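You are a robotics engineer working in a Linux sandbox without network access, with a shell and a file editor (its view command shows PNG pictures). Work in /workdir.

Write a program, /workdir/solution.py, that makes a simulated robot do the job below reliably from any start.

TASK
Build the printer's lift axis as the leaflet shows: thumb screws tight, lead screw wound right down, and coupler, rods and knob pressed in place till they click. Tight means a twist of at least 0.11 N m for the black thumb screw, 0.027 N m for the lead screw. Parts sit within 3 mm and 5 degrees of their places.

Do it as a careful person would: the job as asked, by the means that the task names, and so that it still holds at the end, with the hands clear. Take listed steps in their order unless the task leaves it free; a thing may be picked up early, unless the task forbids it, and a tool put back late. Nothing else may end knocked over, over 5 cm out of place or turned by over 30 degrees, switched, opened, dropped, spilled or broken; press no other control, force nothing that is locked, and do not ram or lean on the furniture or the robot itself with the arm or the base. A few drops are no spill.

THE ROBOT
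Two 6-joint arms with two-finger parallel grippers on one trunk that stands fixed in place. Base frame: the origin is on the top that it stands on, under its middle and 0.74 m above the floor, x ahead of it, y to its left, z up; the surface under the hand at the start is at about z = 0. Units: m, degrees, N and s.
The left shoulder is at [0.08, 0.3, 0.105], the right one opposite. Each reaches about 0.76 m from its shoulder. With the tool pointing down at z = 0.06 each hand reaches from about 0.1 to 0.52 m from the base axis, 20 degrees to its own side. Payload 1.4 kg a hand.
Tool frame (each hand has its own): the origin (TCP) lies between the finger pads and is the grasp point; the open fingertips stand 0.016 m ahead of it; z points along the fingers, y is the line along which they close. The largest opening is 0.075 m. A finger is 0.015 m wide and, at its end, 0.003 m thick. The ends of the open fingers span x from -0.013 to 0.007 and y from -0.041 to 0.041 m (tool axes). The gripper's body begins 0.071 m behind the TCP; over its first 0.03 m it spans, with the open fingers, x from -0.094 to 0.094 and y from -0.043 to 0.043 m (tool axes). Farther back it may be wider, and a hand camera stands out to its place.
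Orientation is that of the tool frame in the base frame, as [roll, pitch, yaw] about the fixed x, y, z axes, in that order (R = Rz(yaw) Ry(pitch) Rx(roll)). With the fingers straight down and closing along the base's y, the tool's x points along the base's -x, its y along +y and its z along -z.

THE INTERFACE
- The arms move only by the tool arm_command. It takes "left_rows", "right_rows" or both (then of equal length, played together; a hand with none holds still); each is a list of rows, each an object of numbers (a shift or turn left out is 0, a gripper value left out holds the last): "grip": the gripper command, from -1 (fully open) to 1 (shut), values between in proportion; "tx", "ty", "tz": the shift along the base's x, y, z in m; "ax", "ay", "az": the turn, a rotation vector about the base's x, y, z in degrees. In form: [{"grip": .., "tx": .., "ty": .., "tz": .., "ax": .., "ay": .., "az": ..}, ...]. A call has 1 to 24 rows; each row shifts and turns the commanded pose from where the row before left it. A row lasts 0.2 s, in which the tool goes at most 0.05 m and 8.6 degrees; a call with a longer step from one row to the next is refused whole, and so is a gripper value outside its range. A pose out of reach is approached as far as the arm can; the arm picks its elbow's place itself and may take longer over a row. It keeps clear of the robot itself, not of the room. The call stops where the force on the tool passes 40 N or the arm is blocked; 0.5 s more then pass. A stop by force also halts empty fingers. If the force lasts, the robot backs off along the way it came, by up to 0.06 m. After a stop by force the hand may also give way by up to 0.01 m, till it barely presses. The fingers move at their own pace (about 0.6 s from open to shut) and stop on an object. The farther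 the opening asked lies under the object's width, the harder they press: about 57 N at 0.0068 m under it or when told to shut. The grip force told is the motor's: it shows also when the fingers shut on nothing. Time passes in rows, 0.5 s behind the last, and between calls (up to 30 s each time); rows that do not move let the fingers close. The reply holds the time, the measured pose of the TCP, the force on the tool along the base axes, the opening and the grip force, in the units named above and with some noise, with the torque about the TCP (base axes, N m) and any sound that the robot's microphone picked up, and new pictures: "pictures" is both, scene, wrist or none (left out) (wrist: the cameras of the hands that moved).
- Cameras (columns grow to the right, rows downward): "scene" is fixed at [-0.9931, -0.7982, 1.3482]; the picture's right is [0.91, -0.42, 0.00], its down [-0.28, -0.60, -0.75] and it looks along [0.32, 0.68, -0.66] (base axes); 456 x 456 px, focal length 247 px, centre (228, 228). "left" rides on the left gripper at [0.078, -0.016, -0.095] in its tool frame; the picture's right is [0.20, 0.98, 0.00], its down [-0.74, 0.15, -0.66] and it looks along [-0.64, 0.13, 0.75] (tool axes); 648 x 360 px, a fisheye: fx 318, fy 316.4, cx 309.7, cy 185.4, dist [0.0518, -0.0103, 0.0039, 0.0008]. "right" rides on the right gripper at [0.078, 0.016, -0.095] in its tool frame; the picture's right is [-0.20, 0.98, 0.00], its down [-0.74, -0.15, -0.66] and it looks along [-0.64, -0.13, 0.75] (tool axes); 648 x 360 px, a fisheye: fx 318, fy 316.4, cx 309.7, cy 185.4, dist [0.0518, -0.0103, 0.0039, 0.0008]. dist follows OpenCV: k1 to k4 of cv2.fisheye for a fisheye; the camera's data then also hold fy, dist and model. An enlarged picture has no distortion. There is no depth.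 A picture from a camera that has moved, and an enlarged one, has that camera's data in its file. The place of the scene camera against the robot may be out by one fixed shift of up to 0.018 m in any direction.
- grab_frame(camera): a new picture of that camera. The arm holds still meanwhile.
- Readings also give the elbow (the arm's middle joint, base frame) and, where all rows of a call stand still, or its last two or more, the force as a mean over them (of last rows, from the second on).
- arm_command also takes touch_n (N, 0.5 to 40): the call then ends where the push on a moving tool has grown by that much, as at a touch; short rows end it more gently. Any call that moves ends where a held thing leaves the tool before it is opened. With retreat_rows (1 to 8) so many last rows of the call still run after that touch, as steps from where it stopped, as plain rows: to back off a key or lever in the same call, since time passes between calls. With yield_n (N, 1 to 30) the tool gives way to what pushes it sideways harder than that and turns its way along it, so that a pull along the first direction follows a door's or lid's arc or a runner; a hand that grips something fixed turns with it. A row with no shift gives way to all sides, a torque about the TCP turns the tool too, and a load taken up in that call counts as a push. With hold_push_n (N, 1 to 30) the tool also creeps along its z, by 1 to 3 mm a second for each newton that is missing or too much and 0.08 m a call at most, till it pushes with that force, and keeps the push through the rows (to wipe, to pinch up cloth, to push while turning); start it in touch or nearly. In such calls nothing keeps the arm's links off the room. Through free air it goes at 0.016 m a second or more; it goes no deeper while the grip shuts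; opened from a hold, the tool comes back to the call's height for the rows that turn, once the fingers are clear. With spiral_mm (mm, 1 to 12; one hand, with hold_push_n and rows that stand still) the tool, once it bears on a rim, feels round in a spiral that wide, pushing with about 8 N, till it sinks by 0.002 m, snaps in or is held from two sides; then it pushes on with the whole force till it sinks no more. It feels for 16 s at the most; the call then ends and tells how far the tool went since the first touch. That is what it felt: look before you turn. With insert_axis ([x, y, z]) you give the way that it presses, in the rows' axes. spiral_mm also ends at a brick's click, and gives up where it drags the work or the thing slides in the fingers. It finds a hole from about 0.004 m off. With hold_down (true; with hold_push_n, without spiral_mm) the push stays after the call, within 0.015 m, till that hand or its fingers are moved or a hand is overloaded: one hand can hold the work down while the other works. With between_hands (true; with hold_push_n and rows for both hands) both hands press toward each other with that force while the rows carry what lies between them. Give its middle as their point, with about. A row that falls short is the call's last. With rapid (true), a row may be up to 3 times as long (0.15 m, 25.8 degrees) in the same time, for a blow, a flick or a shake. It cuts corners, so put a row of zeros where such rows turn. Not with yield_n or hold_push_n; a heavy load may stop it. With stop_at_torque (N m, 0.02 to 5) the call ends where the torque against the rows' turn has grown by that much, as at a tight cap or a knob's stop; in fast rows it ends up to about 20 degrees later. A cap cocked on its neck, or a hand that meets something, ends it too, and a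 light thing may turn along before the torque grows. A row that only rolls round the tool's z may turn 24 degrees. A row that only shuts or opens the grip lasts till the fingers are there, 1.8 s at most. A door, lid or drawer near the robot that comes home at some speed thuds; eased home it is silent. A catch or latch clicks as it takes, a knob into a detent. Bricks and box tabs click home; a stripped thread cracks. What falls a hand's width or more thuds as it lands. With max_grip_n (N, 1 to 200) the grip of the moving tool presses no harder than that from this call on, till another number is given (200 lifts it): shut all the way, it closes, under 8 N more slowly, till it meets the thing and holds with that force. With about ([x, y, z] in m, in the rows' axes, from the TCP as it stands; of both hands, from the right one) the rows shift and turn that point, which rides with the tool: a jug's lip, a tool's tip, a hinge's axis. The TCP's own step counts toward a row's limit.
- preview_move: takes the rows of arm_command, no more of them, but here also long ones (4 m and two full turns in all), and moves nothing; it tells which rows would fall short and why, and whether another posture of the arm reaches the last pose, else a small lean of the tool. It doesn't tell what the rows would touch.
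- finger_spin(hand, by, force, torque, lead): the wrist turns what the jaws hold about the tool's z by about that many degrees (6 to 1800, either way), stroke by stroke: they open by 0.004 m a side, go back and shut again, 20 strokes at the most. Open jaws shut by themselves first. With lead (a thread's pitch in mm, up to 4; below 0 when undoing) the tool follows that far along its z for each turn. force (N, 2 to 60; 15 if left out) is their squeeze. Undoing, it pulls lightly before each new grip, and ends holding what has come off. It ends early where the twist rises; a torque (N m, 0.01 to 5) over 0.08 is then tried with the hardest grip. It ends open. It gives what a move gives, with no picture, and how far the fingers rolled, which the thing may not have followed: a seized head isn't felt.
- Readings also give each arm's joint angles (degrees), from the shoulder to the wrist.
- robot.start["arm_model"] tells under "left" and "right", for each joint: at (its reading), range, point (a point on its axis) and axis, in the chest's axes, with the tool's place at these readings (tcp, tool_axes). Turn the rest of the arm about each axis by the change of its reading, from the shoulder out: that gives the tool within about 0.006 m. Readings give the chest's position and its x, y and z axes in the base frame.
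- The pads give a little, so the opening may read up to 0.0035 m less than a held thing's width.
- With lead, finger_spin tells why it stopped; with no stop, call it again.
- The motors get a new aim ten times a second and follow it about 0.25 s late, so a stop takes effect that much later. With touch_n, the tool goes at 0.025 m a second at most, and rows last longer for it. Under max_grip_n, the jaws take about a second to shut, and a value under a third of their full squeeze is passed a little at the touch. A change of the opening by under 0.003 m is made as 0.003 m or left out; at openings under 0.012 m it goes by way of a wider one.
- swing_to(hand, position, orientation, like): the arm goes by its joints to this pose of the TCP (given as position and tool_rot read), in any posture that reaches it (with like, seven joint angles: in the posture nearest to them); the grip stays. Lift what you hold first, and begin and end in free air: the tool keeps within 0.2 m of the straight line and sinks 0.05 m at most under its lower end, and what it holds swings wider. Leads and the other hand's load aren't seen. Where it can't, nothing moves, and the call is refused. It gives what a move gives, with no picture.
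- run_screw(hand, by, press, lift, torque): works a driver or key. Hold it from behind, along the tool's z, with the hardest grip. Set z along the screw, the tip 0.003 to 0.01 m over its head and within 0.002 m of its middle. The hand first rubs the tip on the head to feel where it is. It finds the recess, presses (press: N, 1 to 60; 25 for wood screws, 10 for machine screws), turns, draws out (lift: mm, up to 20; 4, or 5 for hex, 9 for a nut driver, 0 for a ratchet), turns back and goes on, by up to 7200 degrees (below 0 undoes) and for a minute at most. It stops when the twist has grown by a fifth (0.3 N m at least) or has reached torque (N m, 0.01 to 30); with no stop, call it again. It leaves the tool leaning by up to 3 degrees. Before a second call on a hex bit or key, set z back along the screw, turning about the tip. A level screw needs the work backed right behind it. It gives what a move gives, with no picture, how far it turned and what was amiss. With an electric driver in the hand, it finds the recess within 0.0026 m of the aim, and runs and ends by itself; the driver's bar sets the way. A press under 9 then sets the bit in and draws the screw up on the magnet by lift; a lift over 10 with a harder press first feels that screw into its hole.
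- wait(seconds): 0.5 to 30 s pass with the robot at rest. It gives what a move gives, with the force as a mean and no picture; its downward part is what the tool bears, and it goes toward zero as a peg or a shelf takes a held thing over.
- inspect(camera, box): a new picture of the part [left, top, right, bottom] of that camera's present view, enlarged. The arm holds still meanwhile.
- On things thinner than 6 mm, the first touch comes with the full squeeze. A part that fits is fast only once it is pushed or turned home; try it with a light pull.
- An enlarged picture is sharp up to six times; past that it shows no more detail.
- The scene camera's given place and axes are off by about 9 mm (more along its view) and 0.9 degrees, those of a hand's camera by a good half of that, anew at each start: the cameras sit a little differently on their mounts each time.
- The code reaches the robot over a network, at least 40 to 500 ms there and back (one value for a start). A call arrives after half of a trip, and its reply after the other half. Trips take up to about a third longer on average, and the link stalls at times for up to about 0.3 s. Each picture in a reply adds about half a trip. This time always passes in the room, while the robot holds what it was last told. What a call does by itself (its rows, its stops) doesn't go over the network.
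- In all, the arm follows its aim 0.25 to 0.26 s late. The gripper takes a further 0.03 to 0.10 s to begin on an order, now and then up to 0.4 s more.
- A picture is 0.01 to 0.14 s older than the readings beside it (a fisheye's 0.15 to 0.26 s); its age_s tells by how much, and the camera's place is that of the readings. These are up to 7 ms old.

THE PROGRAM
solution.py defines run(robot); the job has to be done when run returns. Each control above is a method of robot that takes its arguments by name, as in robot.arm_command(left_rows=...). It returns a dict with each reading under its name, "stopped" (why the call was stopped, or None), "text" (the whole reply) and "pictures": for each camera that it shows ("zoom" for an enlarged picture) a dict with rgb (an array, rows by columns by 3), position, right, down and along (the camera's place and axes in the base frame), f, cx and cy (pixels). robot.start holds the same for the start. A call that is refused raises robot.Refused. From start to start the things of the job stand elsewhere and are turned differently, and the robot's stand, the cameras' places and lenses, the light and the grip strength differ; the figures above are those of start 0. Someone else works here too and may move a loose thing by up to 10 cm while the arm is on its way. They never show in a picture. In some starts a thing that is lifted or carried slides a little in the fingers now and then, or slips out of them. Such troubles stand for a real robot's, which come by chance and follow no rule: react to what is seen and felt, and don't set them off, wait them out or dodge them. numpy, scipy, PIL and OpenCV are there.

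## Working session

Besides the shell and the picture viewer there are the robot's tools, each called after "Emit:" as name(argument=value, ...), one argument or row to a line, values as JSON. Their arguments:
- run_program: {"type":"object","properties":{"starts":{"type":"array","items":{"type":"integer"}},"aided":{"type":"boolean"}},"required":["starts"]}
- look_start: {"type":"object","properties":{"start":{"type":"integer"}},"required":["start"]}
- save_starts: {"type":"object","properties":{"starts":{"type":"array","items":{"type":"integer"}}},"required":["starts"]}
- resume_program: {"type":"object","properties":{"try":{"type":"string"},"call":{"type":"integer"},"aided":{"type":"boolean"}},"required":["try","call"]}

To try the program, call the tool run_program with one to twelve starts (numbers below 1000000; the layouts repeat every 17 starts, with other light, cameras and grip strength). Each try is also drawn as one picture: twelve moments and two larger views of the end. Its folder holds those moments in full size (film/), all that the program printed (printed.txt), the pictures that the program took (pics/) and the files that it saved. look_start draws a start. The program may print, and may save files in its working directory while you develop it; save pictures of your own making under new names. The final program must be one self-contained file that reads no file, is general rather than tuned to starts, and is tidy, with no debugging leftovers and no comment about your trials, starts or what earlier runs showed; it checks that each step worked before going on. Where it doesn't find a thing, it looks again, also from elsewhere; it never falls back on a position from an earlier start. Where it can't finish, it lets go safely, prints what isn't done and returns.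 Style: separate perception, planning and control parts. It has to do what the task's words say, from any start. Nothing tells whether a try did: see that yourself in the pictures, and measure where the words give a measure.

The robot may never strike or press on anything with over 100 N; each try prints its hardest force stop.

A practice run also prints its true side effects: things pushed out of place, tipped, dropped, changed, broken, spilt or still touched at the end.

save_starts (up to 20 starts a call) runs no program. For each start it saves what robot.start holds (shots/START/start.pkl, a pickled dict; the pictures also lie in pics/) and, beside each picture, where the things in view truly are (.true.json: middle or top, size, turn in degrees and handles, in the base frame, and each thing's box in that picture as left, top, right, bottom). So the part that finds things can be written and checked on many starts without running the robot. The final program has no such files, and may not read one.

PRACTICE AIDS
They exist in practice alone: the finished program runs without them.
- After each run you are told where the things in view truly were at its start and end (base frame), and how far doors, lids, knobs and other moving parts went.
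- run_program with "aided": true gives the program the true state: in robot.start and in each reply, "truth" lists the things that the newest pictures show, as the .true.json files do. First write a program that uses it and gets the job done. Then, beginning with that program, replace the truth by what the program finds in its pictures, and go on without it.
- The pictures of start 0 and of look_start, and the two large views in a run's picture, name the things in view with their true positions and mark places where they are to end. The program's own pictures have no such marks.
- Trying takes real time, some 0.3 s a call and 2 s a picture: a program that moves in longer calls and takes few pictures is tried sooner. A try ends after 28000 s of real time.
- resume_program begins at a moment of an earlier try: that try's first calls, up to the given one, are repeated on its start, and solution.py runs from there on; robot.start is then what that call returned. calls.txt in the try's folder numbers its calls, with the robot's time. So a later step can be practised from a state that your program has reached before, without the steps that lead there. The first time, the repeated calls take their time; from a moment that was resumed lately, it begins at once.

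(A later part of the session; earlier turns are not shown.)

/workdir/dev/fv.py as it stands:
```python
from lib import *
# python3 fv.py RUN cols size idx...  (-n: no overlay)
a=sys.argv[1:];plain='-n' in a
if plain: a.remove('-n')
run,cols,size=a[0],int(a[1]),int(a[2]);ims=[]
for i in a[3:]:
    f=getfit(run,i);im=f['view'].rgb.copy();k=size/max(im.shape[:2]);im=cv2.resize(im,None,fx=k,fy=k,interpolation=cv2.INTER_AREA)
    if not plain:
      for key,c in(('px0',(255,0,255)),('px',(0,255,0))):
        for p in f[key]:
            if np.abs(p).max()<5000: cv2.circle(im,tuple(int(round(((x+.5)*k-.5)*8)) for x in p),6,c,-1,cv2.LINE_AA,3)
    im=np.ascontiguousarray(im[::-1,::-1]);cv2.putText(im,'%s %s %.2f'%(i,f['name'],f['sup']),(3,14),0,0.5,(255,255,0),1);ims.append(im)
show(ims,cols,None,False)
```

```bash
cd /workdir/dev; cat src/f_eyes.py
```

```text
def picture_pose(picture):
    axes = np.array([picture['right'], picture['down'], picture['along']], float).T
    return frame(Rotation.from_matrix(axes).as_matrix(), picture['position'])


def table_tint(rgb):
    """The tones of the table's wood under a camera's colour cast."""
    tones = tones_of(cv2.blur(rgb, (5, 5)))[::4, ::4].reshape(-1, 3)
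    wood = (tones[:, 0] > 0.05) & (tones[:, 0] < 0.45) & (tones[:, 1] < -0.25) & (tones[:, 1] > -0.8) & (tones[:, 2] > 3.8)
    return np.median(tones[wood, :2], 0) if wood.sum() > 50 else np.array([0.22, -0.45])


# A finger's silhouette as its camera sees it: ends (x, y from the pad, z) in mm, side, samples.
FINGER_EDGES = [((4.9, 3.12, 15.1), (4.9, 7.54, -9.3), 1, 18), ((4.9, 7.54, -9.3), (4.9, 23.6, -47.7), 1, 26),
                ((4.9, 23.6, -47.7), (4.9, 23.4, -56.0), 1, 4), ((3.9, 0, 16.6), (-7.1, 0, 16.6), -1, 8),
                ((-7.1, 0, 16.6), (-36.4, 1.7, -14.4), -1, 22), ((-36.4, 1.7, -14.4), (-57.5, 3.0, -39.4), -1, 12)]


def finger_outline(opening, T):
    points, tangents, inside_first = [], [], []
    for side in (1, -1):
        for *ends, outward, count in FINGER_EDGES:
            a, b = ((np.array(end) * MM + [0, opening / 2, 0]) * [1, side, 1] for end in ends)
            p, t = along_line(a, b, norm(b - a) / count)
            across = np.cross(apply(T, p), t @ T[:3, :3].T) @ T[:3, :3]
            points.append(p)
            tangents.append(t)
            inside_first.append(across[:, 1] * side * outward > 0)
    first = np.concatenate(inside_first)
    return Outline(np.vstack(points), np.vstack(tangents), np.where(first, 'dark', ''),
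                   np.where(first, '', 'dark'), np.zeros(len(first)), np.ones(len(first)))


class Shot:
    """A wide picture with the readings of both arms at that time."""

    def __init__(self, hand, view, belief, link):
        self.hand, self.view = hand, view
        self.readings = {side: (belief.reading[side].copy(), belief.play[side].copy(), link.opening(side)) for side in HANDS}


def ring_strengths(view, face, radii):
    """How plain an edge runs round the middle of a flat face, at each of these radii."""
    around, across = np.radians(np.arange(0, 360, 6)), np.arange(-0.6, 0.61, 0.15) * MM
    radius = np.add.outer(radii, across).reshape(-1, 1)
    points = np.stack(np.broadcast_arrays(radius * np.cos(around), radius * np.sin(around), 0.0), -1)
    light = np.log(view.sample(view.project(apply(face, points))) + 12).reshape(len(radii), len(across), -1, 3)
    return np.percentile(np.linalg.norm(light[:, 4:] - light[:, :-4], axis=-1).max(1), 40, axis=1)


def end_face(name, pose):
    """The frame of the end of a part that is turned to the camera, and whether that is its top; None if it is seen edge on."""
    is_top = inverse(pose)[2, 3] > 0
    face = pose @ shift(*top_of(name) * is_top)
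    return (face, is_top) if abs(unit(inverse(face)[:3, 3])[2]) > 0.3 else None


def shows_wrong_end(view, name, pose):
    """Whether the bore of the knob, or the nut or bearing of a bar, shows that it lies the other way up than at this pose."""
    end = name in ('knob', *BARS) and end_face(name, pose)
    if not end:
        return False
    face, is_top = end
    rings = np.array([view.project(apply(face, along_circle((0, 0), radius * MM, 0, 1)[0])) for radius in (7.7, 13.5)])
    if not view.holds(rings[0]).all():
        return False
    if name == 'knob':
        return is_top and ring_strengths(view, face, np.array([4.4]) * MM)[0] > 0.17
    inner, outer = likeness(main_solid(name).colour, view.tones(view.sample(rings))).mean(1)
    return inner > 0.5 if is_top else inner < 0.5 * outer - 0.1


def shaft_light(view, pose, heights, bodies):
    """The brightness of a rod or the lead screw in stripes (rows) at these heights along it, and where it can be seen."""
    around = np.radians(heading(inverse(pose)[:3, 3]) + np.arange(-50, 51, 10))[:, None]
    points = apply(pose, np.stack(np.broadcast_arrays(3.8 * MM * np.cos(around), 3.8 * MM * np.sin(around), heights), -1))
    pixels = view.project(points)
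    seen = trace(bodies, unit(points.reshape(-1, 3)))[0].reshape(points.shape[:2]) > np.linalg.norm(points, axis=-1) - 0.002
    return np.log(view.sample(pixels).mean(-1) + 10), seen & view.holds(pixels)


def ripple_strengths(heights, light, seen):
    """How plain the ripple of the lead screw's thread is at these heights along it; NaN where it is hidden."""
    window = (int(round(RIPPLE / (heights[1] - heights[0]))), 1)
    wave = light * np.exp(2j * np.pi * heights / RIPPLE)
    strength = np.hypot(*(cv2.blur(cv2.blur(part, window), window) for part in (wave.real.copy(), wave.imag.copy())))
    seen = cv2.erode(seen.astype(np.uint8), np.ones((3, 2 * window[0])))
    return np.where(seen.sum(0) > 2, (strength * seen).sum(0) / np.maximum(seen.sum(0), 1), np.nan)


LEAST_SAMPLES = 18


class Eyes:
    """Takes pictures with the hands' cameras and measures things in them."""

    def __init__(self, link, belief):
        self.link, self.belief = link, belief
        self.tint, self.lens = {}, {}
        for hand in HANDS:
            picture = link.robot.start['pictures'][hand]
            self.tint[hand] = table_tint(picture['rgb'])
            self.lens[hand] = View(picture, self.tint[hand])
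            mount = inverse(link.read_pose(hand)) @ picture_pose(picture)
            belief.put(camera_of(hand), hand, mount, spread(4, 0.45))
            belief.constrain('base', hand, link.read_pose(hand), np.linalg.inv(spread(9, 90)))

    def wide(self, hand):
        return View(self.link.picture(hand), self.tint[hand])

    def shot(self, hand):
        return Shot(hand, self.wide(hand), self.belief, self.link)

    def close(self, hand, points):
        """An enlarged picture that holds these points of the camera's frame, or None."""
        lens = self.lens[hand]
        pixels = lens.project(points)
        low, high = pixels.min(0) - 4, pixels.max(0) + 4
        grow = np.maximum(0, np.maximum(54, 0.7 * (high - low).max()) - (high - low)) / 2
        low, high = np.maximum(low - grow, 0), np.minimum(high + grow, [lens.width, lens.height])
        if (high - low).min() < 20 or (points[:, 2] < 0.02).all():
            return None
        return View(self.link.picture(hand, [int(v) for v in (*low, *high)]), self.tint[hand])

    def surroundings(self, hand, name):
        """The other parts near a part, and the fingers, in a camera's frame."""
        to_camera = inverse(self.belief.pose(camera_of(hand)))
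        centre = apply(to_camera @ self.belief.pose(name), middle_of(name))
        reach = norm(np.subtract(*bounds(shape_of(name)))) / 2
        others = []
        for other in self.belief.parts():
            if other != name:
                T = to_camera @ self.belief.pose(other)
                at = apply(T, middle_of(other))
                apart = norm(at - unit(centre) * np.clip(at @ unit(centre), 0, norm(centre) + 0.1))
                if apart < reach + norm(np.subtract(*bounds(shape_of(other)))) / 2:
                    others.append((shape_of(other), T))
        return others, [(finger_bodies(self.link.opening(h)), to_camera @ self.belief.pose(h)) for h in HANDS]

    def outliner(self, hand, name):
        solids, around = shape_of(name), self.surroundings(hand, name)
        spacing = np.clip(norm(np.subtract(*bounds(solids))) / 45, 0.001, 0.0035)
        return lambda T: visible_outline(solids, T, spacing, *around)

    def fit(self, hand, name, view, outline_at, least_support):
        guess, J, prior = self.belief.relative(camera_of(hand), name)
        prior = 1.004 * prior + spread(0.08, 0.06)
        fit = self.fitted(hand, name, view, outline_at, guess, prior)
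        twist = to_twist(inverse(guess) @ fit.pose)
        surprise = float(np.sqrt(twist @ np.linalg.solve(prior, twist)))
        if kind_of(name) == 'screw' and self.belief.parent[name] == 'base':
            least_support = max(least_support, 0.66)
        good = fit.support >= least_support and surprise < 7 if fit.samples >= LEAST_SAMPLES else None
        TRACE('fit', hand=hand, name=name, view=view, outline_at=outline_at, guess=guess, prior=prior, fit=fit, surprise=surprise, good=good)
        if good:
            cap = np.linalg.solve(np.eye(6) + fit.information @ (0.004 * prior), fit.information)
            self.belief.absorb(J, prior, twist, cap)
        return good

    def framed(self, hand, name, points=None):
        """An enlarged picture of the place where a part, or these points of it, should be."""
        T, _, covariance = self.belief.relative(camera_of(hand), name)
        margin = min(0.04, 0.004 + 2 * np.sqrt(np.trace(covariance[:3, :3]) / 2))
        points = corners_of(shape_of(name)) if points is None else points
        return self.close(hand, (apply(T, points)[:, None] + margin * np.vstack([np.eye(3), -np.eye(3)])).reshape(-1, 3))

    def measure(self, hand, name, view=None, least_support=0.45):
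        """Looks at a part where it should be; tells whether it is there, or None if that place is hidden."""
        outline_at, T = self.outliner(hand, name), self.belief.relative(camera_of(hand), name)[0]
        outline = outline_at(T)
        in_view = edge_motion(view or self.lens[hand], outline, T)[3]
        if in_view.sum() < LEAST_SAMPLES:
            return None
        view = view or self.framed(hand, name, outline.points[in_view])
        return view and self.fit(hand, name, view, outline_at, least_support)

    def track(self, hands, name, doubts):
        """Measures a part that may have moved by one of these growing amounts."""
        self.belief.loosen(name, doubts[0])
        results = [self.measure(hand, name) for hand in hands]
        if True in results or False not in results:
            return True in results or None
        return any(self.hunt(hands, name, doubt) for doubt in doubts[1:])

    def guesses(self, hands, name, doubt):
        """Pictures of all the room that a doubt leaves a part, and changes of its pose that suit one of them, best first."""
        before = self.belief.snapshot()
        self.belief.loosen(name, doubt)
        views = [(hand, self.framed(hand, name), self.outliner(hand, name)) for hand in hands]
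        views = [view for view in views if view[1]]
        self.belief.go_back(before)
        sizes, axes = np.linalg.eigh(doubt)
        draws = np.random.default_rng(0).standard_normal((30, 6)) * np.linspace(0, 1.3, 30)[:, None] ** 0.5
        trials = []
        for draw, (hand, view, outline_at) in zip(draws, itertools.cycle(views)):
            pose = self.belief.relative(camera_of(hand), name)[0]
            fit = self.trial(hand, name, view, outline_at, from_twist(axes @ (np.sqrt(np.abs(sizes)) * draw)), doubt / 4)
            trials.append((fit.merit(), inverse(pose) @ fit.pose, hand))
        return views, sorted(trials, key=lambda trial: -trial[0])

    def remeasure(self, name, change, doubt, views, first, least_support):
        """Changes a part's pose in the belief and measures it from there in each view, that of one hand first."""
        self.belief.reframe(name, change)
        self.belief.loosen(name, doubt)
        return [self.measure(hand, name, view, least_support) for hand, view, _ in sorted(views, key=lambda view: view[0] != first)]

    def hunt(self, hands, name, doubt):
        """Fits a part from many poses within a doubt, in all the cameras, and keeps the best."""
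        views, trials = self.guesses(hands, name, doubt)
        for merit, change, first in trials[:3]:
            TRACE('hunt', name=name, merit=merit, change=(to_twist(change) * [1e3, 1e3, 1e3, 57.3, 57.3, 57.3]).round(1))
            before = self.belief.snapshot()
            results = self.remeasure(name, change, doubt / 4, views, first, 0.5)
            if merit > 0.5 and True in results and (False not in results or merit > 0.65):
                return True
            self.belief.go_back(before)
        return False

    def track_held(self, hands, name, doubts, wary):
        """Measures a part that may have slid in the fingers by a little or by much; tells whether its pose is sure."""
        self.belief.loosen(name, doubts[0])
        before, held = self.belief.snapshot(), self.belief.local[name]
        results = [self.measure(hand, name, least_support=0.38 if is_long(name) and self.belief.parent[name] == hand else 0.55)
                   for hand in hands]
        change = inverse(held) @ self.belief.local[name]
        if False not in results and not wary and norm(change[:3, 3]) < 0.003 and lean_of(change) < 2 and not self.slippage(name):
            return True
        outcomes = [self.belief.snapshot()]
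        self.belief.go_back(before)
        views, trials = self.guesses(hands, name, doubts[1])
        for hand, _, _ in views:
            for _, change, _ in [trial for trial in trials if trial[2] == hand][:3]:
                before = self.belief.snapshot()
                self.remeasure(name, change, doubts[1] / 9, views, hand, 0.3)
                outcomes.append(self.belief.snapshot())
                self.belief.go_back(before)
        merits = []
        for outcome in outcomes:
            self.belief.go_back(outcome)
            merits.append(self.agreement(name, views) - 0.04 * bool(merits))
        TRACE('held', name=name, merits=np.round(merits, 2), changes=[(to_twist(inverse(held) @ o['local'][name]) * [1e3, 1e3, 1e3, 57.3, 57.3, 57.3]).round().astype(int).tolist() for o in outcomes])
        self.belief.go_back(outcomes[int(np.argmax(merits))])
        slipped = self.slippage(name)
        if slipped:
            return all(self.remeasure(name, shift(z=-slipped), doubts[1] / 9, [(hand, None, None) for hand in hands], hands[0], 0.4))
        return max(merits) > 0.4

    def slippage(self, name):
        """How much lower than the belief has it a long part hangs in the fingers; 0 if that is little."""
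        hand = self.belief.parent[name]
        if name == 'lead screw':
            drop = -(self.thread_rise(hand, name, -0.062, 0.02) or 0.0)
            return drop * (abs(drop) > 0.0035)
        view = is_long(name) and self.framed(hand, name)
        if not view:
            return 0.0
        outline_at, pinch = self.outliner(hand, name), apply(inverse(self.belief.local[name]), PINCH)
        drops = np.arange(-0.012, top_of(name)[2] - pinch[2] + 0.003, 0.003)
        fits = [self.trial(hand, name, view, outline_at, shift(z=-drop), spread([0.3, 0.3, 1.5], [0.2, 1, 0.1], pinch + drop * Z), 0.0)
                for drop in drops]
        found = np.array([(fit.support - 0.4) * fit.samples for fit in fits])
        TRACE('slippage', name=name, found=found.round().astype(int).tolist())
        return drops[found.argmax()] * (found.max() > found[np.abs(drops) < 0.004].max(initial=-99) + 5)

    def agreement(self, name, views):
        """How well a part's believed pose suits all these views together."""
        fits = [self.trial(hand, name, view, outline_at, np.eye(4), spread(0.1, 0.1), 0.0) for hand, view, outline_at in views]
        return sum(fit.support * fit.samples for fit in fits) / (15 + sum(fit.samples for fit in fits))

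    def trial(self, hand, name, view, outline_at, change, doubt, unsure=1.0):
        """Fits a part as if it stood changed from where the belief has it, and leaves the belief as it is."""
        pose, _, covariance = self.belief.relative(camera_of(hand), name)
        return self.fitted(hand, name, view, outline_at, pose @ change, unsure * carried(inverse(change), covariance) + doubt)

    def fitted(self, hand, name, view, outline_at, guess, prior):
        """A fit of a part's edges; that of a loose part counts less if it can't be right."""
        fit = fit_edges(view, outline_at, guess, prior, roughness_of(name))
        if self.belief.parent.get(name) == 'base':
            if shows_wrong_end(view, name, fit.pose) or kind_of(name) == 'screw' and self.intrudes(hand, name, fit.pose):
                fit.support *= 0.4
        return fit

    def intrudes(self, hand, name, pose):
        """Whether a part at this pose in a camera would reach into another."""
        balls = part_balls(name)
        centres = apply(self.belief.pose(camera_of(hand)) @ pose, balls[:, :3])
        return any((block.distance(centres) - balls[:, 3]).min() < -0.0035 for block in self.belief.blocks(name))

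    def identify(self, hand, name, rests, least_support):
        """Finds in which of some ways a part rests, where the belief holds only the spot under its heart."""
        spot, reach = self.belief.relative(camera_of(hand), name)[0], reach_of(name) + 0.008
        tallest = max(apply(rest, corners_of(shape_of(name)))[:, 2].max() for rest in rests)
        view = self.close(hand, apply(spot, np.array(list(itertools.product((-1, 1), (-1, 1), (0, 1)))) * [reach, reach, tallest]))
        if view is None:
            return False
        outline_at = self.outliner(hand, name)
        trials = self.resting_trials(hand, name, view, outline_at, rests, [(0, 0)])
        if 0.2 < trials[0][0] < 0.85 and reach < 0.04:
            trials += self.resting_trials(hand, name, view, outline_at, rests, np.array([(9, 0), (-9, 0), (0, 9), (0, -9)]) * MM)
            trials.sort(key=lambda trial: -trial[0])
        if 0.2 < trials[0][0] < 0.65 and len(rests) > 1:
            trials += self.leaning_trials(hand, name, view, outline_at, [change for _, change, _ in trials[:5]])
        TRACE('identify', name=name, merits=sorted([(round(t[0], 2), round(lean_of(t[1])), round(yaw_of(t[1]))) for t in trials])[::-1][:4])
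        merit, change, doubt = max(trials, key=lambda trial: trial[0])
        self.belief.reframe(name, change)
        self.belief.loosen(name, doubt)
        return merit > least_support - 0.15 and self.measure(hand, name, view, least_support)

    def resting_trials(self, hand, name, view, outline_at, rests, offsets):
        """Fits of a part in these ways of resting, begun so far from its spot: merit, pose and doubt, best first."""
        spot, trials = self.belief.relative(camera_of(hand), name)[0], []
        for rest, offset in itertools.product(rests, offsets):
            yaws = yaws_of(name, rest, 30)
            doubt = carried(inverse(rest), spread(0.1, [0.1, 0.1, 13 if len(yaws) > 1 else 0.1]))
            doubt += spread(0.1, [0.1, 2 * is_lying(rest) + 0.1, 0.1], heart_of(name))
            for yaw in yaws:
                fit = self.trial(hand, name, view, outline_at, on_table(*offset, yaw) @ rest, doubt)
                found = inverse(spot) @ fit.pose
                place = apply(found, heart_of(name))[:2] * any(offset)
                turned = yaw_of(found @ inverse(rest)) if len(yaws) > 1 else 0.0
                trials.append((fit.merit() - 0.06 * (lean_of(rest) > 150), on_table(*place, turned) @ rest, doubt / 3))
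        return sorted(trials, key=lambda trial: -trial[0])

    def leaning_trials(self, hand, name, view, outline_at, changes):
        """Fits of a part that may be propped up on something, near these ways of resting."""
        spot, heart, trials = self.belief.relative(camera_of(hand), name)[0], shift(*heart_of(name)), []
        for change, tip in itertools.product(changes, ((X, 14), (X, -14), (Y, 14), (Y, -14))):
            guess = shift(z=0.004) @ change @ heart @ frame(change[:3, :3].T @ turn(*tip)[:3, :3] @ change[:3, :3]) @ inverse(heart)
            fit = self.trial(hand, name, view, outline_at, guess, spread(3, 8, heart_of(name)))
            if fit.merit() > 0.62:
                trials.append((fit.merit() - 0.12, inverse(spot) @ fit.pose, spread(2, 3, heart_of(name))))
        return trials

    def orient_stand(self, hand, view, holes):
        """Turns the stand in the belief so that its wide holes lie at the end where the rods are."""
        stand, fingers = self.belief.relative(camera_of(hand), 'stand')[0], self.surroundings(hand, 'stand')[1]
        outline_at = lambda T: visible_outline(shape_of('rod'), T, 0.003, [(shape_of('stand'), stand)], fingers)
        ways = [np.eye(4), turn(Z, 180)]
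        fits = [[fit_edges(view, outline_at, stand @ way @ hole, LOOSE_IN_HOLE) for hole in holes] for way in ways]
        TRACE('orient', merits=[[(round(fit.support, 2), fit.samples) for fit in these] for these in fits])
        self.belief.reframe('stand', ways[int(np.argmax([sum((fit.support - 0.35) * fit.samples for fit in these) for these in fits]))])

    def read_bore(self, hand, name):
        """Looks into an end of the coupler: whether its wide bore is at the upper end of its frame; None if unclear."""
        end = end_face(name, self.belief.relative(camera_of(hand), name)[0])
        view = end and self.framed(hand, name)
        if not view:
            return None
        narrow, wide = ring_strengths(view, end[0], np.array([3.5, 5.0]) * MM)
        TRACE('bore', narrow=narrow, wide=wide)
        if max(narrow, wide) < 0.17 or 0.45 < wide / narrow < 0.8:
            return None
        return bool((wide > 0.6 * narrow) == end[1])

    def read_shaft(self, hand, name, heights):
        """The light on a long part at heights along it and where it can be seen, or None."""
        view, (others, fingers) = self.framed(hand, name, np.outer(heights[::50], Z)), self.surroundings(hand, name)
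        return view and shaft_light(view, self.belief.relative(camera_of(hand), name)[0], heights, others + fingers)

    def read_thread(self, hand, name, heights):
        shaft = self.read_shaft(hand, name, heights)
        return shaft and ripple_strengths(heights, *shaft)

    def band_is_high(self, hand, name):
        """Whether a rod's dark band lies at the upper end of its frame; None if unclear."""
        shaft = self.read_shaft(hand, name, np.arange(0, top_of(name)[2], 0.0002))
        if shaft is None:
            return None
        light = np.where(shaft[1].mean(0) > 0.7, np.percentile(shaft[0], 85, axis=0), np.nan)
        stretches = sliding_window_view(light, 20).max(1) - np.nanmedian(np.r_[light, 4.0])
        low, high = stretches[:60].min(), stretches[-60:].min()
        TRACE('band', low=low, high=high)
        return bool(high == np.fmin(low, high)) if np.fmin(low, high) < -0.6 and not abs(low - high) < 0.4 else None

    def thread_rise(self, hand, name, least, most):
        """How much higher the lead screw's thread ends than the belief has it; None if that can't be seen."""
        rises = np.arange(least, most, 0.0001)
        strength = self.read_thread(hand, name, THREAD_END + rises)
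        if strength is None or np.isfinite(strength).sum() < 200:
            return None
        level = 0.35 * np.nanpercentile(strength, 88)
        end = int(np.cumsum(np.nan_to_num(np.clip(strength / level - 1, -1, 1))).argmax())
        below, above = strength[max(0, end - 60):end - 10], strength[end + 15:end + 65]
        TRACE('thread', rise=rises[end] * 1e3, level=level, below=below.sum() / 50, above=above.sum() / 50)
        return rises[end] if len(below) == len(above) == 50 and below.mean() > 3 * above.mean() else None

    def thread_is_low(self, hand, name):
        """Whether the lead screw's thread lies at the lower end of its frame; None if unclear."""
        strength = self.read_thread(hand, name, np.arange(0, top_of(name)[2], 0.0001))
        low, high = (np.nan, np.nan) if strength is None else (strength[50:350].mean(), strength[-350:-50].mean())
        return bool(low > high) if max(low, high) > 2.5 * min(low, high) else None

    def ends_as_thought(self, hand, name):
        return {'coupler': self.read_bore, 'rod': self.band_is_high, 'lead screw': self.thread_is_low}[kind_of(name)](hand, name)

    def teal_patches(self, hand, view):
        """Rays to the teal patches of a wide picture that are as large as the foot, largest first."""
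        teal = likeness('teal', view.tones(cv2.blur(view.smooth, (3, 3)))) > 0.5
        _, _, stats, centres = cv2.connectedComponentsWithStats(teal.astype(np.uint8))
        camera, rays = self.belief.pose(camera_of(hand)), view.rays(centres[1:])
        falling = -rays @ camera[2, :3]
        distances = (camera[2, 3] - 0.02) / np.maximum(falling, 1e-3)
        areas = stats[1:, 4] * (distances / view.focal[0]) ** 2 * (falling > 0.5)
        return [rays[i] * distances[i] for i in np.argsort(-areas)[:2] if 0.003 < areas[i] < 0.02]

    def spot_foot(self, hand, view):
        """Finds the foot in a wide picture while the arm's errors are not yet known."""
        camera = camera_of(hand)
        for patch in self.teal_patches(hand, view):
            before, new = self.belief.snapshot(), 'foot' not in self.belief.local
            if new:
                self.belief.put('foot', 'base', shift(*apply(self.belief.pose(camera), patch)[:2]), spread([80, 80, 0.1], 0.05))
            T = self.belief.relative(camera, 'foot')[0]
            sight, miss = unit(patch @ T[:3, :3]), unit(patch) * norm(apply(T, 0.02 * Z)) - apply(T, 0.02 * Z)
            if norm(miss) < 0.09:
                across = np.zeros((6, 6))
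                across[:3, :3] = (np.eye(3) - np.outer(sight, sight)) / 0.005 ** 2
                self.belief.constrain(camera, 'foot', moved(T, miss), across)
                if self.identify(hand, 'foot', [np.eye(4)], 0.62) if new else self.measure(hand, 'foot', least_support=0.62):
                    return True
            self.belief.go_back(before)
        return False

    def measure_fingers(self, hand):
        opening = self.link.opening(hand)
        T = inverse(self.belief.local[camera_of(hand)])
        view = self.close(hand, apply(T, finger_outline(opening, T).points * [1, 1.15, 1] + [0, 0, 0.006]))
        return self.fit(hand, hand, view, lambda T: finger_outline(opening, T), 0.5)
```

```bash
cd /workdir/dev; awk -F'[][ ]' '$2>=728 && $2<777' ../runs/070_start137/log.txt | cut -c1-200 | grep -v "^\[[0-9 ]*\] SETTLE" | head -50; grep -n "sleeve" src/b_tparts.py | head; grep -n "ROD_X" src/b_tparts.py | head -3
```

```text
[729 1506] fit#183 left sleeve 2 sup 0.91 n 80 surprise 1.4  [ 0.1 -0.2 -0.1 -0.1 -0.1 -0. ]
[732 1512] gripped name=sleeve 2 w=0.0185 miss=[ 0.5  0.2 -0.5]
[738 1529] fit#184 left foot sup 0.97 n 153 surprise 1.1  [-1.  -1.   0.2 -0.   0.1  0.3]
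[739 1529] fit#185 right rod 2 sup 0.91 n 108 surprise 1.3  [-0.3 -1.1 -0.7  0.1 -0.  -0. ]
[740 1529] fit#186 left sleeve 2 sup 0.93 n 81 surprise 1.0  [-0.1  0.  -0.2 -0.2  0.  -0. ]
[741 1529] fit#187 right sleeve 2 sup 0.95 n 117 surprise 1.3  [ 0.6  0.2  0.5  0.1 -0.1  0. ]
[753 1556] enter name=sleeve 2 attempt=0 push=0.0 past=1.7779 F=[-2.1 -0.1  1.6]
[755 1559] fit#188 left foot sup 0.95 n 141 surprise 0.3  [ 0.  -0.2  0.1  0.   0.  -0. ]
[756 1559] fit#189 right rod 2 sup 0.93 n 88 surprise 0.9  [-0.2 -0.4  0.1 -0.  -0.1 -0. ]
[757 1559] fit#190 left sleeve 2 sup 0.85 n 81 surprise 0.7  [-0.  -0.  -0.2 -0.1  0.1 -0. ]
[758 1559] fit#191 right sleeve 2 sup 0.96 n 113 surprise 1.5  [ 0.5 -0.1  0.1 -0.1 -0.3 -0. ]
[760 1559] fit#192 left sleeve 2 sup 0.95 n 85 surprise 0.2  [-0.  -0.   0.3 -0.  -0.  -0. ]
[760 1559] fit#193 right sleeve 2 sup 0.75 n 114 surprise 1.4  [ 0.1  0.2  0.1  0.1 -0.4 -0. ]
[760 1559] fit#194 left sleeve 2 sup 0.96 n 85 surprise 0.7  [ 0.   0.1 -0.7 -0.   0.  -0. ]
[760 1559] fit#195 right sleeve 2 sup 0.96 n 114 surprise 2.0  [ 0.6 -0.2  0.9 -0.  -0.4  0. ]
[760 1559] fit#196 left sleeve 2 sup 0.92 n 84 surprise 0.8  [ 0.1  0.  -0.8 -0.2  0.  -0. ]
[760 1559] fit#197 right sleeve 2 sup 0.95 n 114 surprise 1.6  [ 0.5 -0.2  0.3 -0.1 -0.4 -0. ]
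[760 1559] fit#198 right sleeve 2 sup 0.98 n 110 surprise 0.5  [ 0.  -0.1 -0.  -0.2 -0.1 -0. ]
[760 1559] fit#199 left sleeve 2 sup 0.85 n 77 surprise 3.3  [-0.7  0.5  0.4 -0.1  0.   0. ]
[760 1559] fit#200 right sleeve 2 sup 0.97 n 112 surprise 0.5  [ 0.1 -0.2 -0.  -0.2 -0.1 -0. ]
[760 1559] fit#201 left sleeve 2 sup 0.96 n 83 surprise 2.2  [-0.6  0.3  0.  -0.1  0.3  0. ]
[760 1559] fit#202 right sleeve 2 sup 0.97 n 112 surprise 0.6  [ 0.1 -0.3 -0.  -0.2 -0.1 -0. ]
[760 1559] fit#203 left sleeve 2 sup 0.95 n 83 surprise 2.2  [-0.6  0.3  0.  -0.1  0.3  0. ]
[760 1559] held name=sleeve 2 merits=[0.88 0.73 0.84 0.85 0.84 0.85 0.85] changes=[[0, 0, 0, 0, 0, 0], [0, 0, -3, 0, 0, 0], [0, 0, 0, -1, 0, 0], [0, 0, 0, 0, 0, 0], [0, -1, 0, 0, 0, 0], [0, 0, 0, 0, 0
[772 1588] enter name=sleeve 2 attempt=1 push=0.0 past=1.3888 F=[-2.9  0.4  1.3]
[773 1593] enter name=sleeve 2 attempt=1 push=4.0 past=9.3901 F=[ 0.9 -0.8  1.2]
[774 1595] stage lag=4.8901 lat=[0.7 0.8] F=[-2.7  0.5  2.4]
[775 1597] stage lag=16.0707 lat=[1.9 0.5] F=[-5.7  2.6  7.4]
[775 1597] lowered name=sleeve 2 height=132.6806 floor=0.0 F=[-5.7  2.6  7.4] lat=[1.8 0.6]
[776 1600] MISHAP Setback the sleeve 2 sticks above its place ['fit', 'put', 'lower']
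24:    'sleeve': [Solid(disc(20), 0, 60, 'white', holes=[disc(11.8)], under=[disc(11.8)])],
175:    return [T for T in sorted(poses, key=lean_of) if lean_of(T) < 150 or kind_of(name) != 'sleeve']
7:POST_Y, ROD_X = 31.0, 42.0
12:                   holes=[octagon(42.7, 42.7, 3.5), disc(10.1, ROD_X), disc(10.1, -ROD_X)]),
25:    'carriage': [bar('orange', 0, 16, [disc(14.9, ROD_X), disc(14.9, -ROD_X)]),
```

```bash
cd /workdir/dev; awk -F'[][ ]' '$2>=715 && $2<777' ../runs/070_start137/log.txt | grep -E "SETTLE|move|site" | cut -c1-330; python3 fv.py 070_start137 3 520 184 185 186 187 188 189; cat src/h_control.py | sed -n 60,212p
```

```text
[721 1487] move name=sleeve 2 hand=left cost=4.3659 tilt=32.0 pinch=[0.    0.    0.048] relay=False
[752 1553] SETTLE [[0.6, 0.8, 2.8], [0.5, 0.4, -1.0], [0.8, 1.6, -0.4], [1.0, 0.7, 1.5], [0.0, 0.9, -0.4], [1.3, 2.0, -0.0], [-0.3, 1.2, 0.2], [0.9, 0.7, -0.7], [1.0, 2.9, -1.3], [0.8, 1.8, -1.1]] dq [-0.02  0.16  0.09  0.09 -0.05 -5.19] q [-93. -23. 108.  74. -29. 110.] F [-2.2 -1.2  0.4]
[771 1584] SETTLE [[1.9, 1.2, 2.7], [1.1, 1.2, 0.7], [-0.0, 1.2, 0.2], [1.3, 1.3, 0.5], [0.5, 1.5, -0.1], [-0.1, 2.7, -0.9], [1.9, 1.9, 0.1], [0.8, 1.1, -0.5], [-0.1, 1.3, -0.8], [1.5, 1.2, 0.5]] dq [ 0.16  0.01 -0.07 -0.06 -0.05 -5.2 ] q [-93. -23. 108.  74. -29. 109.] F [-1.7 -0.6  1.6]
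        return self.readings['clock']


def row_between(A, B):
    shift_, turn_ = B[:3, 3] - A[:3, 3], np.degrees(to_twist(frame(B[:3, :3] @ A[:3, :3].T))[3:])
    return dict(zip(('tx', 'ty', 'tz', 'ax', 'ay', 'az'), map(float, np.r_[shift_, turn_])))


def grip_for(opening):
    return float(np.clip(1 - opening / 0.0378, -1, 1)) if opening < FULL_OPENING - 0.001 else -1.0


class Arm:
    """Moves one hand to true poses.

    The joints are springs with friction, so each is aimed ahead by its slack and by what the load
    and the wanted push bend it."""

    USUAL_SLACK = np.array([0.2, 0.3, 0.45, 0.38, 0.36, 0.4])
    USUAL_TRAIL = np.array([0.0, 0.17, -0.3, 0.12, -0.1, 0.0])

    def __init__(self, link, belief, hand):
        self.link, self.belief, self.hand = link, belief, hand
        self.aim = belief.reading[hand].copy()
        self.trail, self.slack = self.USUAL_TRAIL.copy(), self.USUAL_SLACK.copy()
        self.weight, self.push, self.astray = 0.0, 0.0, False

    def joints(self):
        return self.belief.true_joints(self.hand)

    def pose(self):
        return self.belief.pose(self.hand)

    def opening(self):
        return self.link.opening(self.hand)

    def carry(self, weight):
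        self.weight = self.belief.load[self.hand] = weight

    def send(self, aims, grip=None, rest=0, **options):
        """Plays one row for each aim of the joints; gives the last reply."""
        poses = tool_at(self.hand, np.vstack([self.aim, aims]))
        rows = [row_between(A, B) for A, B in zip(poses, poses[1:])] + [{} for _ in range(rest)]
        if grip is not None:
            rows[0]['grip'] = grip
        for first in range(0, len(rows), 24):
            reply = self.link.call('arm_command', **{self.hand + '_rows': rows[first:first + 24]}, **options)
            if 'out of reach' in reply['text']:
                self.find_aim()
                return {**reply, 'stopped': 'a pose was out of reach'}
            if reply['stopped']:
                self.lose_aim()
                return reply
        self.aim = aims[-1].copy()
        return reply

    def lose_aim(self):
        self.aim, self.push = self.belief.reading[self.hand].copy(), 0.0
        self.belief.load[self.hand] = self.weight

    def find_aim(self):
        """Sets the motors' aim to where the arm stands; if the robot refuses that here, it is done after the next move."""
        self.lose_aim()
        place, orientation, joints = (self.link.readings[self.hand + key] for key in ('_position', '_tool_rot', '_joint angles'))
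        try:
            self.link.call('swing_to', hand=self.hand, position=place, orientation=orientation, like=joints)
            self.astray = False
        except Setback:
            self.astray = True

    def follow(self, path, pace=1.0, grip=None, rest=1, push=None, **options):
        """Goes through true postures from where the arm stands.

        A push (N, downward) is given where the hand touches something."""
        path = np.vstack([self.joints(), path])
        start = self.belief.reading[self.hand]
        fine = np.linspace(0, len(path) - 1, max(40, 4 * len(path)))
        path = np.c_[tuple(np.interp(fine, np.arange(len(path)), joint) for joint in path.T)]
        ahead = path[np.minimum(np.arange(len(path)) + 10, len(path) - 1)]
        behind = path[np.maximum(np.arange(len(path)) - (30 if len(fine) == 40 else 10), 0)]
        way = np.where(np.abs(ahead - behind) > 0.025, np.sign(ahead - behind), 0.0)
        pushes = np.interp(np.arange(len(path)), [0, 39], [self.push, push or 0.0])
        self.push = push or 0.0
        self.belief.load[self.hand] = self.weight - self.push
        readings = self.belief.readings_for(self.hand, path, np.where(way == 0, self.belief.play[self.hand], way))
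        bend = yielding(self.hand, path, self.weight - pushes)
        aims = np.clip(readings + self.trail + way * self.slack - bend, LOWEST - [0, 0, 20, 0, 0, 0], HIGHEST)
        reply = self.send(self.paced(aims, pace), grip, rest, **options)
        if push is None:
            if reply['stopped']:
                raise Setback(f'the {self.hand} arm stopped: {reply["stopped"]}')
            if self.astray:
                self.find_aim()
            else:
                self.learn_friction(way[-1], self.belief.reading[self.hand] - start, readings[-1] - start)
        return reply

    def paced(self, aims, pace):
        """Picks the aims that make rows of even length, with a gentle start and end."""
        aims = np.vstack([np.linspace(self.aim, aims[0], 12), aims[1:]])
        poses = tool_at(self.hand, aims)
        steps = np.linalg.norm(np.diff(poses[:, :3, 3], axis=0), axis=1) / 0.042
        turns = np.linalg.norm(np.diff(poses[:, :3, :3], axis=0), axis=(1, 2)) / np.sqrt(2) / np.radians(7.4)
        rows = np.r_[0, np.cumsum(np.maximum(steps, turns) / pace + 1e-9)]
        count = int(np.ceil(rows[-1]))
        lengths = np.r_[0.6, np.ones(count - 1), 0.4] if rows[-1] > 0.6 else np.ones(1)
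        marks = np.cumsum(lengths) / lengths.sum() * rows[-1]
        return np.c_[tuple(np.interp(marks, rows, joint) for joint in aims.T)]

    def learn_friction(self, way, went, asked):
        short = np.clip(asked - went, -0.7, 0.7)
        stuck = np.abs(went) < 0.05
        short = np.where(stuck, way * np.minimum(np.abs(asked), 0.15), short)
        self.trail = np.clip(self.trail + 0.3 * short, self.USUAL_TRAIL - 1.2, self.USUAL_TRAIL + 1.2)
        self.slack = np.clip(self.slack + 0.05 * way * short, 0.3 * self.USUAL_SLACK, 2 * self.USUAL_SLACK)

    def line(self, goal, point=(0, 0, 0)):
        """Postures that carry a point of the tool straight to where it lies at the goal pose."""
        at = shift(*point)
        A, B = self.pose() @ at, goal @ at
        twist = to_twist(inverse(A) @ B)
        count = 1 + int(max(norm(twist[:3]) / 0.006, np.degrees(norm(twist[3:])) / 3))
        return self.postures([between(A, B, share) @ inverse(at) for share in np.arange(1, count + 1) / count])

    def postures(self, poses):
        path = self.belief.solve(self.hand, np.array(poses))
        beyond = np.maximum(LOWEST - path, path - HIGHEST) + self.belief.errors[self.hand][0] * np.sign(-path)
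        if not (beyond < 3).all() or np.abs(np.diff(np.vstack([self.joints(), path]), axis=0)).max() > 40:
            raise Setback('a pose is out of reach')
        return path

    def glide(self, goal, point=(0, 0, 0), pace=0.5, **options):
        return self.follow(self.line(goal, point), pace, **options)

    def miss(self, goal, point):
        return apply(self.pose(), point) - apply(goal, point)

    def settle(self, goal, point=(0, 0, 0), within=0.0005, tries=10):
        """Corrects the pose till a point of the tool is over its place; gives the sideways miss, inf if the tool is held up."""
        for attempt in range(tries):
            miss = self.miss(goal, point)
            TRACE('settle', miss=(miss * 1e3).round(1), dq=(self.joints() - self.belief.solve(self.hand, goal)).round(2))
            if attempt > 1 and miss[2] > 0.005:
                return np.inf
            if norm(miss * [1, 1, 0.4]) < within * (1 + 0.1 * attempt) and norm(to_twist(inverse(goal) @ self.pose())[3:]) < 0.015:
                break
            self.glide(goal, point, rest=0)
        TRACE('settled', q=self.belief.reading[self.hand], F=self.link.force(self.hand))
        return norm(self.miss(goal, point)[:2])

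    def grip(self, opening, force=None):
        limit = {} if force is None else {'max_grip_n': force}
        return self.link.call('arm_command', **{self.hand + '_rows': [{'grip': grip_for(opening)}]}, **limit)
```

View /tmp/a.png

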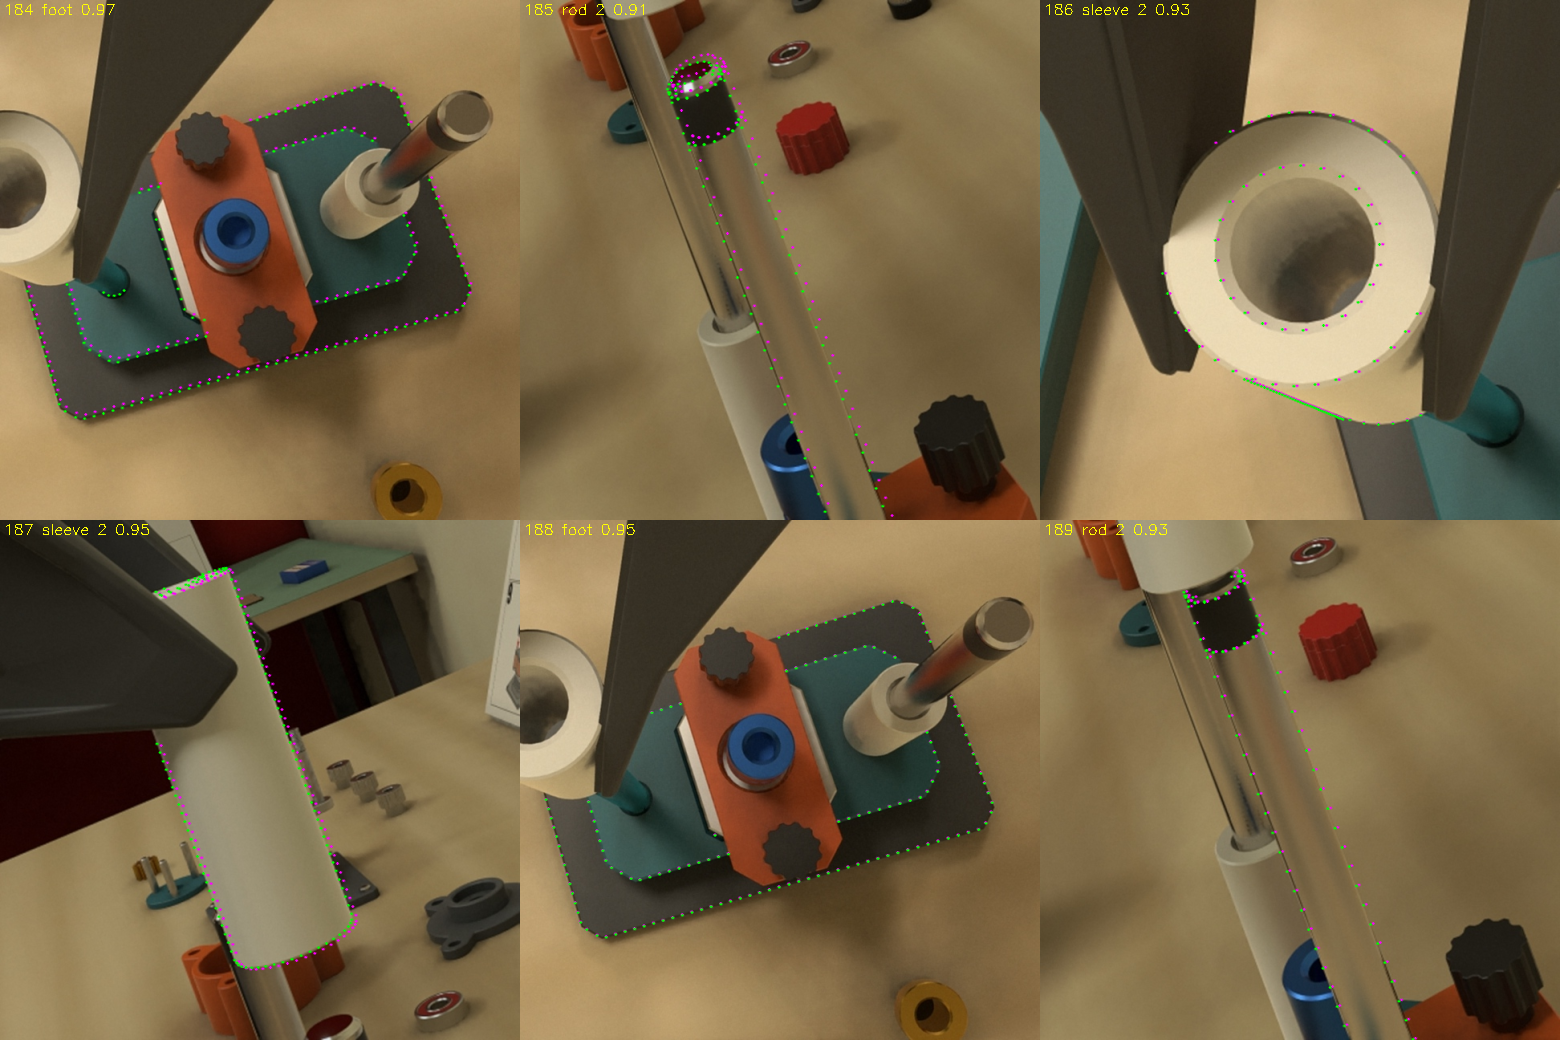

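```bash
cd /workdir/dev; cat src/c_robot.py | sed -n 1,177p; grep -n "def slack" -A12 src/g_plan.py
```

```text
# ======================================================================================
# Model of the robot
# ======================================================================================

HANDS = ('left', 'right')
SIDE = {'left': 1, 'right': -1}
OTHER = {'left': 'right', 'right': 'left'}
LINKS = np.array([[0.06, 0, 0.064], [0.02, 0, 0.041], [0, 0, 0.264], [-0.06, 0, 0.245],
                  [0, 0, 0.074], [0, 0, 0.035], [0.044, 0, 0.1314]])
JOINT_AXES = (2, 1, 1, 1, 0, 2)
LOWEST = np.array([-148.0, -88, 25, -88, -88, -118])
HIGHEST = np.array([173.0, 118, 175, 88, 88, 118])
DOWN = frame(np.diag([-1.0, 1.0, -1.0]))
FULL_OPENING = 0.0748
PINCH = np.array([-1.0, 0.0, 9.0]) * MM
STIFFNESS = np.radians([80.0, 80, 80, 10, 10, 10])


def camera_of(hand):
    return hand + ' camera'


def shoulder(hand):
    return np.array([LINKS[0, 0], 0.3 * SIDE[hand], 0.0])


def mirrored(hand, q):
    """A hand's joint angles from those of the left one."""
    return q * [SIDE[hand], 1, 1, 1, SIDE[hand], SIDE[hand]]


def joints_of(hand, reported):
    """The six joint angles of the model from the seven of a reading."""
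    q = np.array(reported, float)[[0, 1, 3, 4, 5, 6]] - [0, 0, 0, 0, 90, 0]
    return q * [-SIDE[hand], 1, 1, 1, -SIDE[hand], -SIDE[hand]]


def chain(hand, q):
    """Frames of the six joints and of the tool; q may hold many postures."""
    q = np.radians(q)
    frames = np.zeros(q.shape[:-1] + (7, 4, 4))
    frames[..., range(4), range(4)] = 1
    frames[..., :3, 3] = LINKS
    frames[..., 0, 1, 3] = shoulder(hand)[1]
    for j, axis in enumerate(JOINT_AXES):
        a, b = (axis + 1) % 3, (axis + 2) % 3
        frames[..., j, a, a] = frames[..., j, b, b] = np.cos(q[..., j])
        frames[..., j, b, a] = np.sin(q[..., j])
        frames[..., j, a, b] = -frames[..., j, b, a]
    for j in range(1, 7):
        frames[..., j, :, :] = frames[..., j - 1, :, :] @ frames[..., j, :, :]
    return frames


def tool_at(hand, q):
    return chain(hand, q)[..., 6, :, :]


def joint_twists(frames):
    """How each joint (columns) moves the tool, as twists in the base frame."""
    axes = np.array([frames[j, :3, axis] for j, axis in enumerate(JOINT_AXES)])
    return np.c_[np.cross(frames[:6, :3, 3], axes), axes].T


def solve_joints(hand, T):
    """Joint angles for tool poses; NaN where the arm is too short."""
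    R = T[..., :3, :3]
    wrist = T[..., :3, 3] - R @ (LINKS[5] + LINKS[6]) - shoulder(hand)
    base = np.arctan2(wrist[..., 1], wrist[..., 0])
    cos, sin = np.cos(base)[..., None], np.sin(base)[..., None]
    ahead, aside = cos * R[..., 0, :] + sin * R[..., 1, :], cos * R[..., 1, :] - sin * R[..., 0, :]
    pitch = np.arctan2(ahead[..., 2], R[..., 2, 2]) % (2 * np.pi)
    u = np.hypot(wrist[..., 0], wrist[..., 1]) - LINKS[1, 0] - LINKS[4, 2] * np.sin(pitch)
    v = wrist[..., 2] - LINKS[0, 2] - LINKS[1, 2] - LINKS[4, 2] * np.cos(pitch)
    upper, fore = LINKS[2, 2], norm(LINKS[3])
    bend = (u * u + v * v - upper ** 2 - fore ** 2) / (2 * upper * fore)
    bend = np.arccos(np.where(np.abs(bend) < 1, bend, np.nan))
    lift = np.arctan2(u, v) - np.arctan2(fore * np.sin(bend), upper + fore * np.cos(bend))
    elbow = bend + np.arctan2(-LINKS[3, 0], LINKS[3, 2])
    return np.degrees(np.stack([base, lift, elbow, pitch - lift - elbow,
                                -np.arcsin(np.clip(aside[..., 2], -1, 1)),
                                np.arctan2(aside[..., 0], aside[..., 1])], -1))


def wrist_reach(q):
    """How far the wrist is ahead of the shoulder's upright axis; near that axis the arm can't be steered."""
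    upper, fore, hand = np.radians(np.cumsum(q[..., 1:4], -1)).T
    return (LINKS[1, 0] + LINKS[2, 2] * np.sin(upper) + LINKS[3, 2] * np.sin(fore) + LINKS[3, 0] * np.cos(fore)
            + LINKS[4, 2] * np.sin(hand))


def weight_torques(frames, weights):
    """What weights (last joint that carries it, place, N) put on each joint, in N m."""
    torques = np.zeros(frames.shape[:-3] + (6,))
    for j, axis in enumerate(JOINT_AXES):
        lever = sum(np.asarray(weight)[..., None] * (place - frames[..., j, :3, 3])
                    for joint, place, weight in weights if joint >= j)
        direction = frames[..., j, :3, axis]
        torques[..., j] = direction[..., 1] * lever[..., 0] - direction[..., 0] * lever[..., 1]
    return torques


def load_torques(frames, load):
    return weight_torques(frames, [(5, frames[..., 6, :3, :] @ np.r_[PINCH, 1], load)])


def gravity_torques(frames, load):
    at = frames[..., :3, 3]
    links = [(j, (at[..., j, :] + at[..., j + 1, :]) / 2, weight) for j, weight in ((1, 12.8), (2, 9.8), (3, 4.6))]
    return weight_torques(frames, links + [(4, at[..., 5, :], 3.6), (5, frames[..., 6, :3, :] @ [-0.04, 0, -0.09, 1], 6.9)]
                          ) + load_torques(frames, load)


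def yielding(hand, q, load):
    """How far the soft joints give way to a downward force between the fingers, in degrees."""
    return load_torques(chain(hand, q), load) / STIFFNESS


def strongest_push(hand, q):
    """The downward push, in N, beyond which the motors' aim lies so far ahead that the arm counts as blocked."""
    give = tool_at(hand, q + yielding(hand, q, 1.0)) - tool_at(hand, q)
    return 0.085 / np.linalg.norm(give[..., :3, 3], axis=-1)


# A finger's cross-sections in mm: z, far edge in x, and outer face from the pad's plane.
FINGER_SECTIONS = np.array([[16.6, -7.0, 2.9], [-9.3, -31.0, 7.5], [-47.7, -70.0, 23.6], [-58.0, -92.0, 23.6]])
FINGER_FACE = 5.0


def finger_corners(opening, side, sections):
    return MM * np.array([[x, side * (y + opening / 2 / MM), z] for z, far, outer in sections
                          for x in (far, FINGER_FACE) for y in (0.0, outer)])


def finger_bodies(opening):
    return [Hull(finger_corners(opening, side, FINGER_SECTIONS[i:i + 2]), 'finger')
            for side in (-1, 1) for i in range(len(FINGER_SECTIONS) - 1)]


def finger_balls(opening):
    """Balls (x, y, z, radius) that fill the fingers, in the tool frame."""
    balls = []
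    for z, count in ((14.6, 3), (9, 3), (2, 4), (-6, 4), (-15, 4), (-26, 4), (-39, 4), (-54, 5)):
        far, outer = (np.interp(-z, -FINGER_SECTIONS[:, 0], FINGER_SECTIONS[:, k]) for k in (1, 2))
        radius = max(2.0, outer / 2)
        for x in np.linspace(far + 0.8 * radius, FINGER_FACE - 0.8 * radius, count):
            balls += [(x, side * (opening / 2 / MM + outer / 2), z, radius) for side in (-1, 1)]
    heels = [(-86, side * (opening / 2 / MM + y), -58, 9) for side in (-1, 1) for y in (6, 18)]
    return np.array(balls + heels) * MM


def hand_balls(hand):
    """Balls that fill the gripper's body and its camera, in the tool frame."""
    aside = -16 * SIDE[hand]
    rails = [(x, y, -79, 14) for x in (-82, -58, -32, -6) for y in (-34, 34)]
    racks = [(x, y, -71, 14) for x in (-82, -63, -44, -25, -6) for y in (-18, 0, 18)]
    body = [(-44, 0, z, 36) for z in (-112, -145, -180)]
    camera = [(x, aside * (x + 44) / 129, 0.1 * x - 114, 10) for x in (2, 20, 38, 56)] + [(85, aside, -103, 22)]
    return np.array(racks + rails + body + camera) * MM


# Balls that fill the arm: the joint whose frame they ride in, and (x, y, z, radius) in mm.
ARM_BALLS = [(0, [(0, 0, -30, 42), (20, -15, 41, 40), (20, 15, 41, 40)]),
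             (1, [(0, 0, z, 38) for z in (50, 100, 150, 205)] + [(0, 0, 264, 42)]),
             (2, [(-60, 0, z, 40) for z in (30, 100, 170, 245)]),
             (3, [(-55, 0, 30, 36), (-62, 0, 74, 40)])]
BELOW_ELBOW = 7


def arm_balls(frames, on_tool):
    """Balls of the whole arm at these frames, for one posture or many; on_tool come first."""
    groups = [(6, on_tool)] + [(joint, np.array(balls) * MM) for joint, balls in ARM_BALLS]
    centres = [balls[:, :3] @ np.swapaxes(frames[..., joint, :3, :3], -1, -2) + frames[..., joint, None, :3, 3]
               for joint, balls in groups]
    return np.concatenate(centres, -2), np.concatenate([balls[:, 3] for _, balls in groups])
105:    def slack(self, q):
106-        """Degrees left to the nearest joint limit; negative beyond it."""
107-        reading = q - self.belief.errors[self.hand][0]
108-        return np.nan_to_num(np.minimum(reading - LOWEST, HIGHEST - reading).min(-1), nan=-90.0)
109-
110-    def clearance(self, q):
111-        """The least gap between the arm and anything else, for each posture. The body needs more."""
112-        q = np.atleast_2d(q)
113-        centres, radii = arm_balls(self.belief.links(self.hand, q), self.on_tool)
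114-        count = len(self.on_tool)
115-        moving = np.r_[:count, count + BELOW_ELBOW:len(radii)]
116-        gap = gaps(centres[:, moving], radii[moving], self.blocks).min(1)
117-        gap = np.minimum(gap, wrist_reach(q) - 0.055)
```

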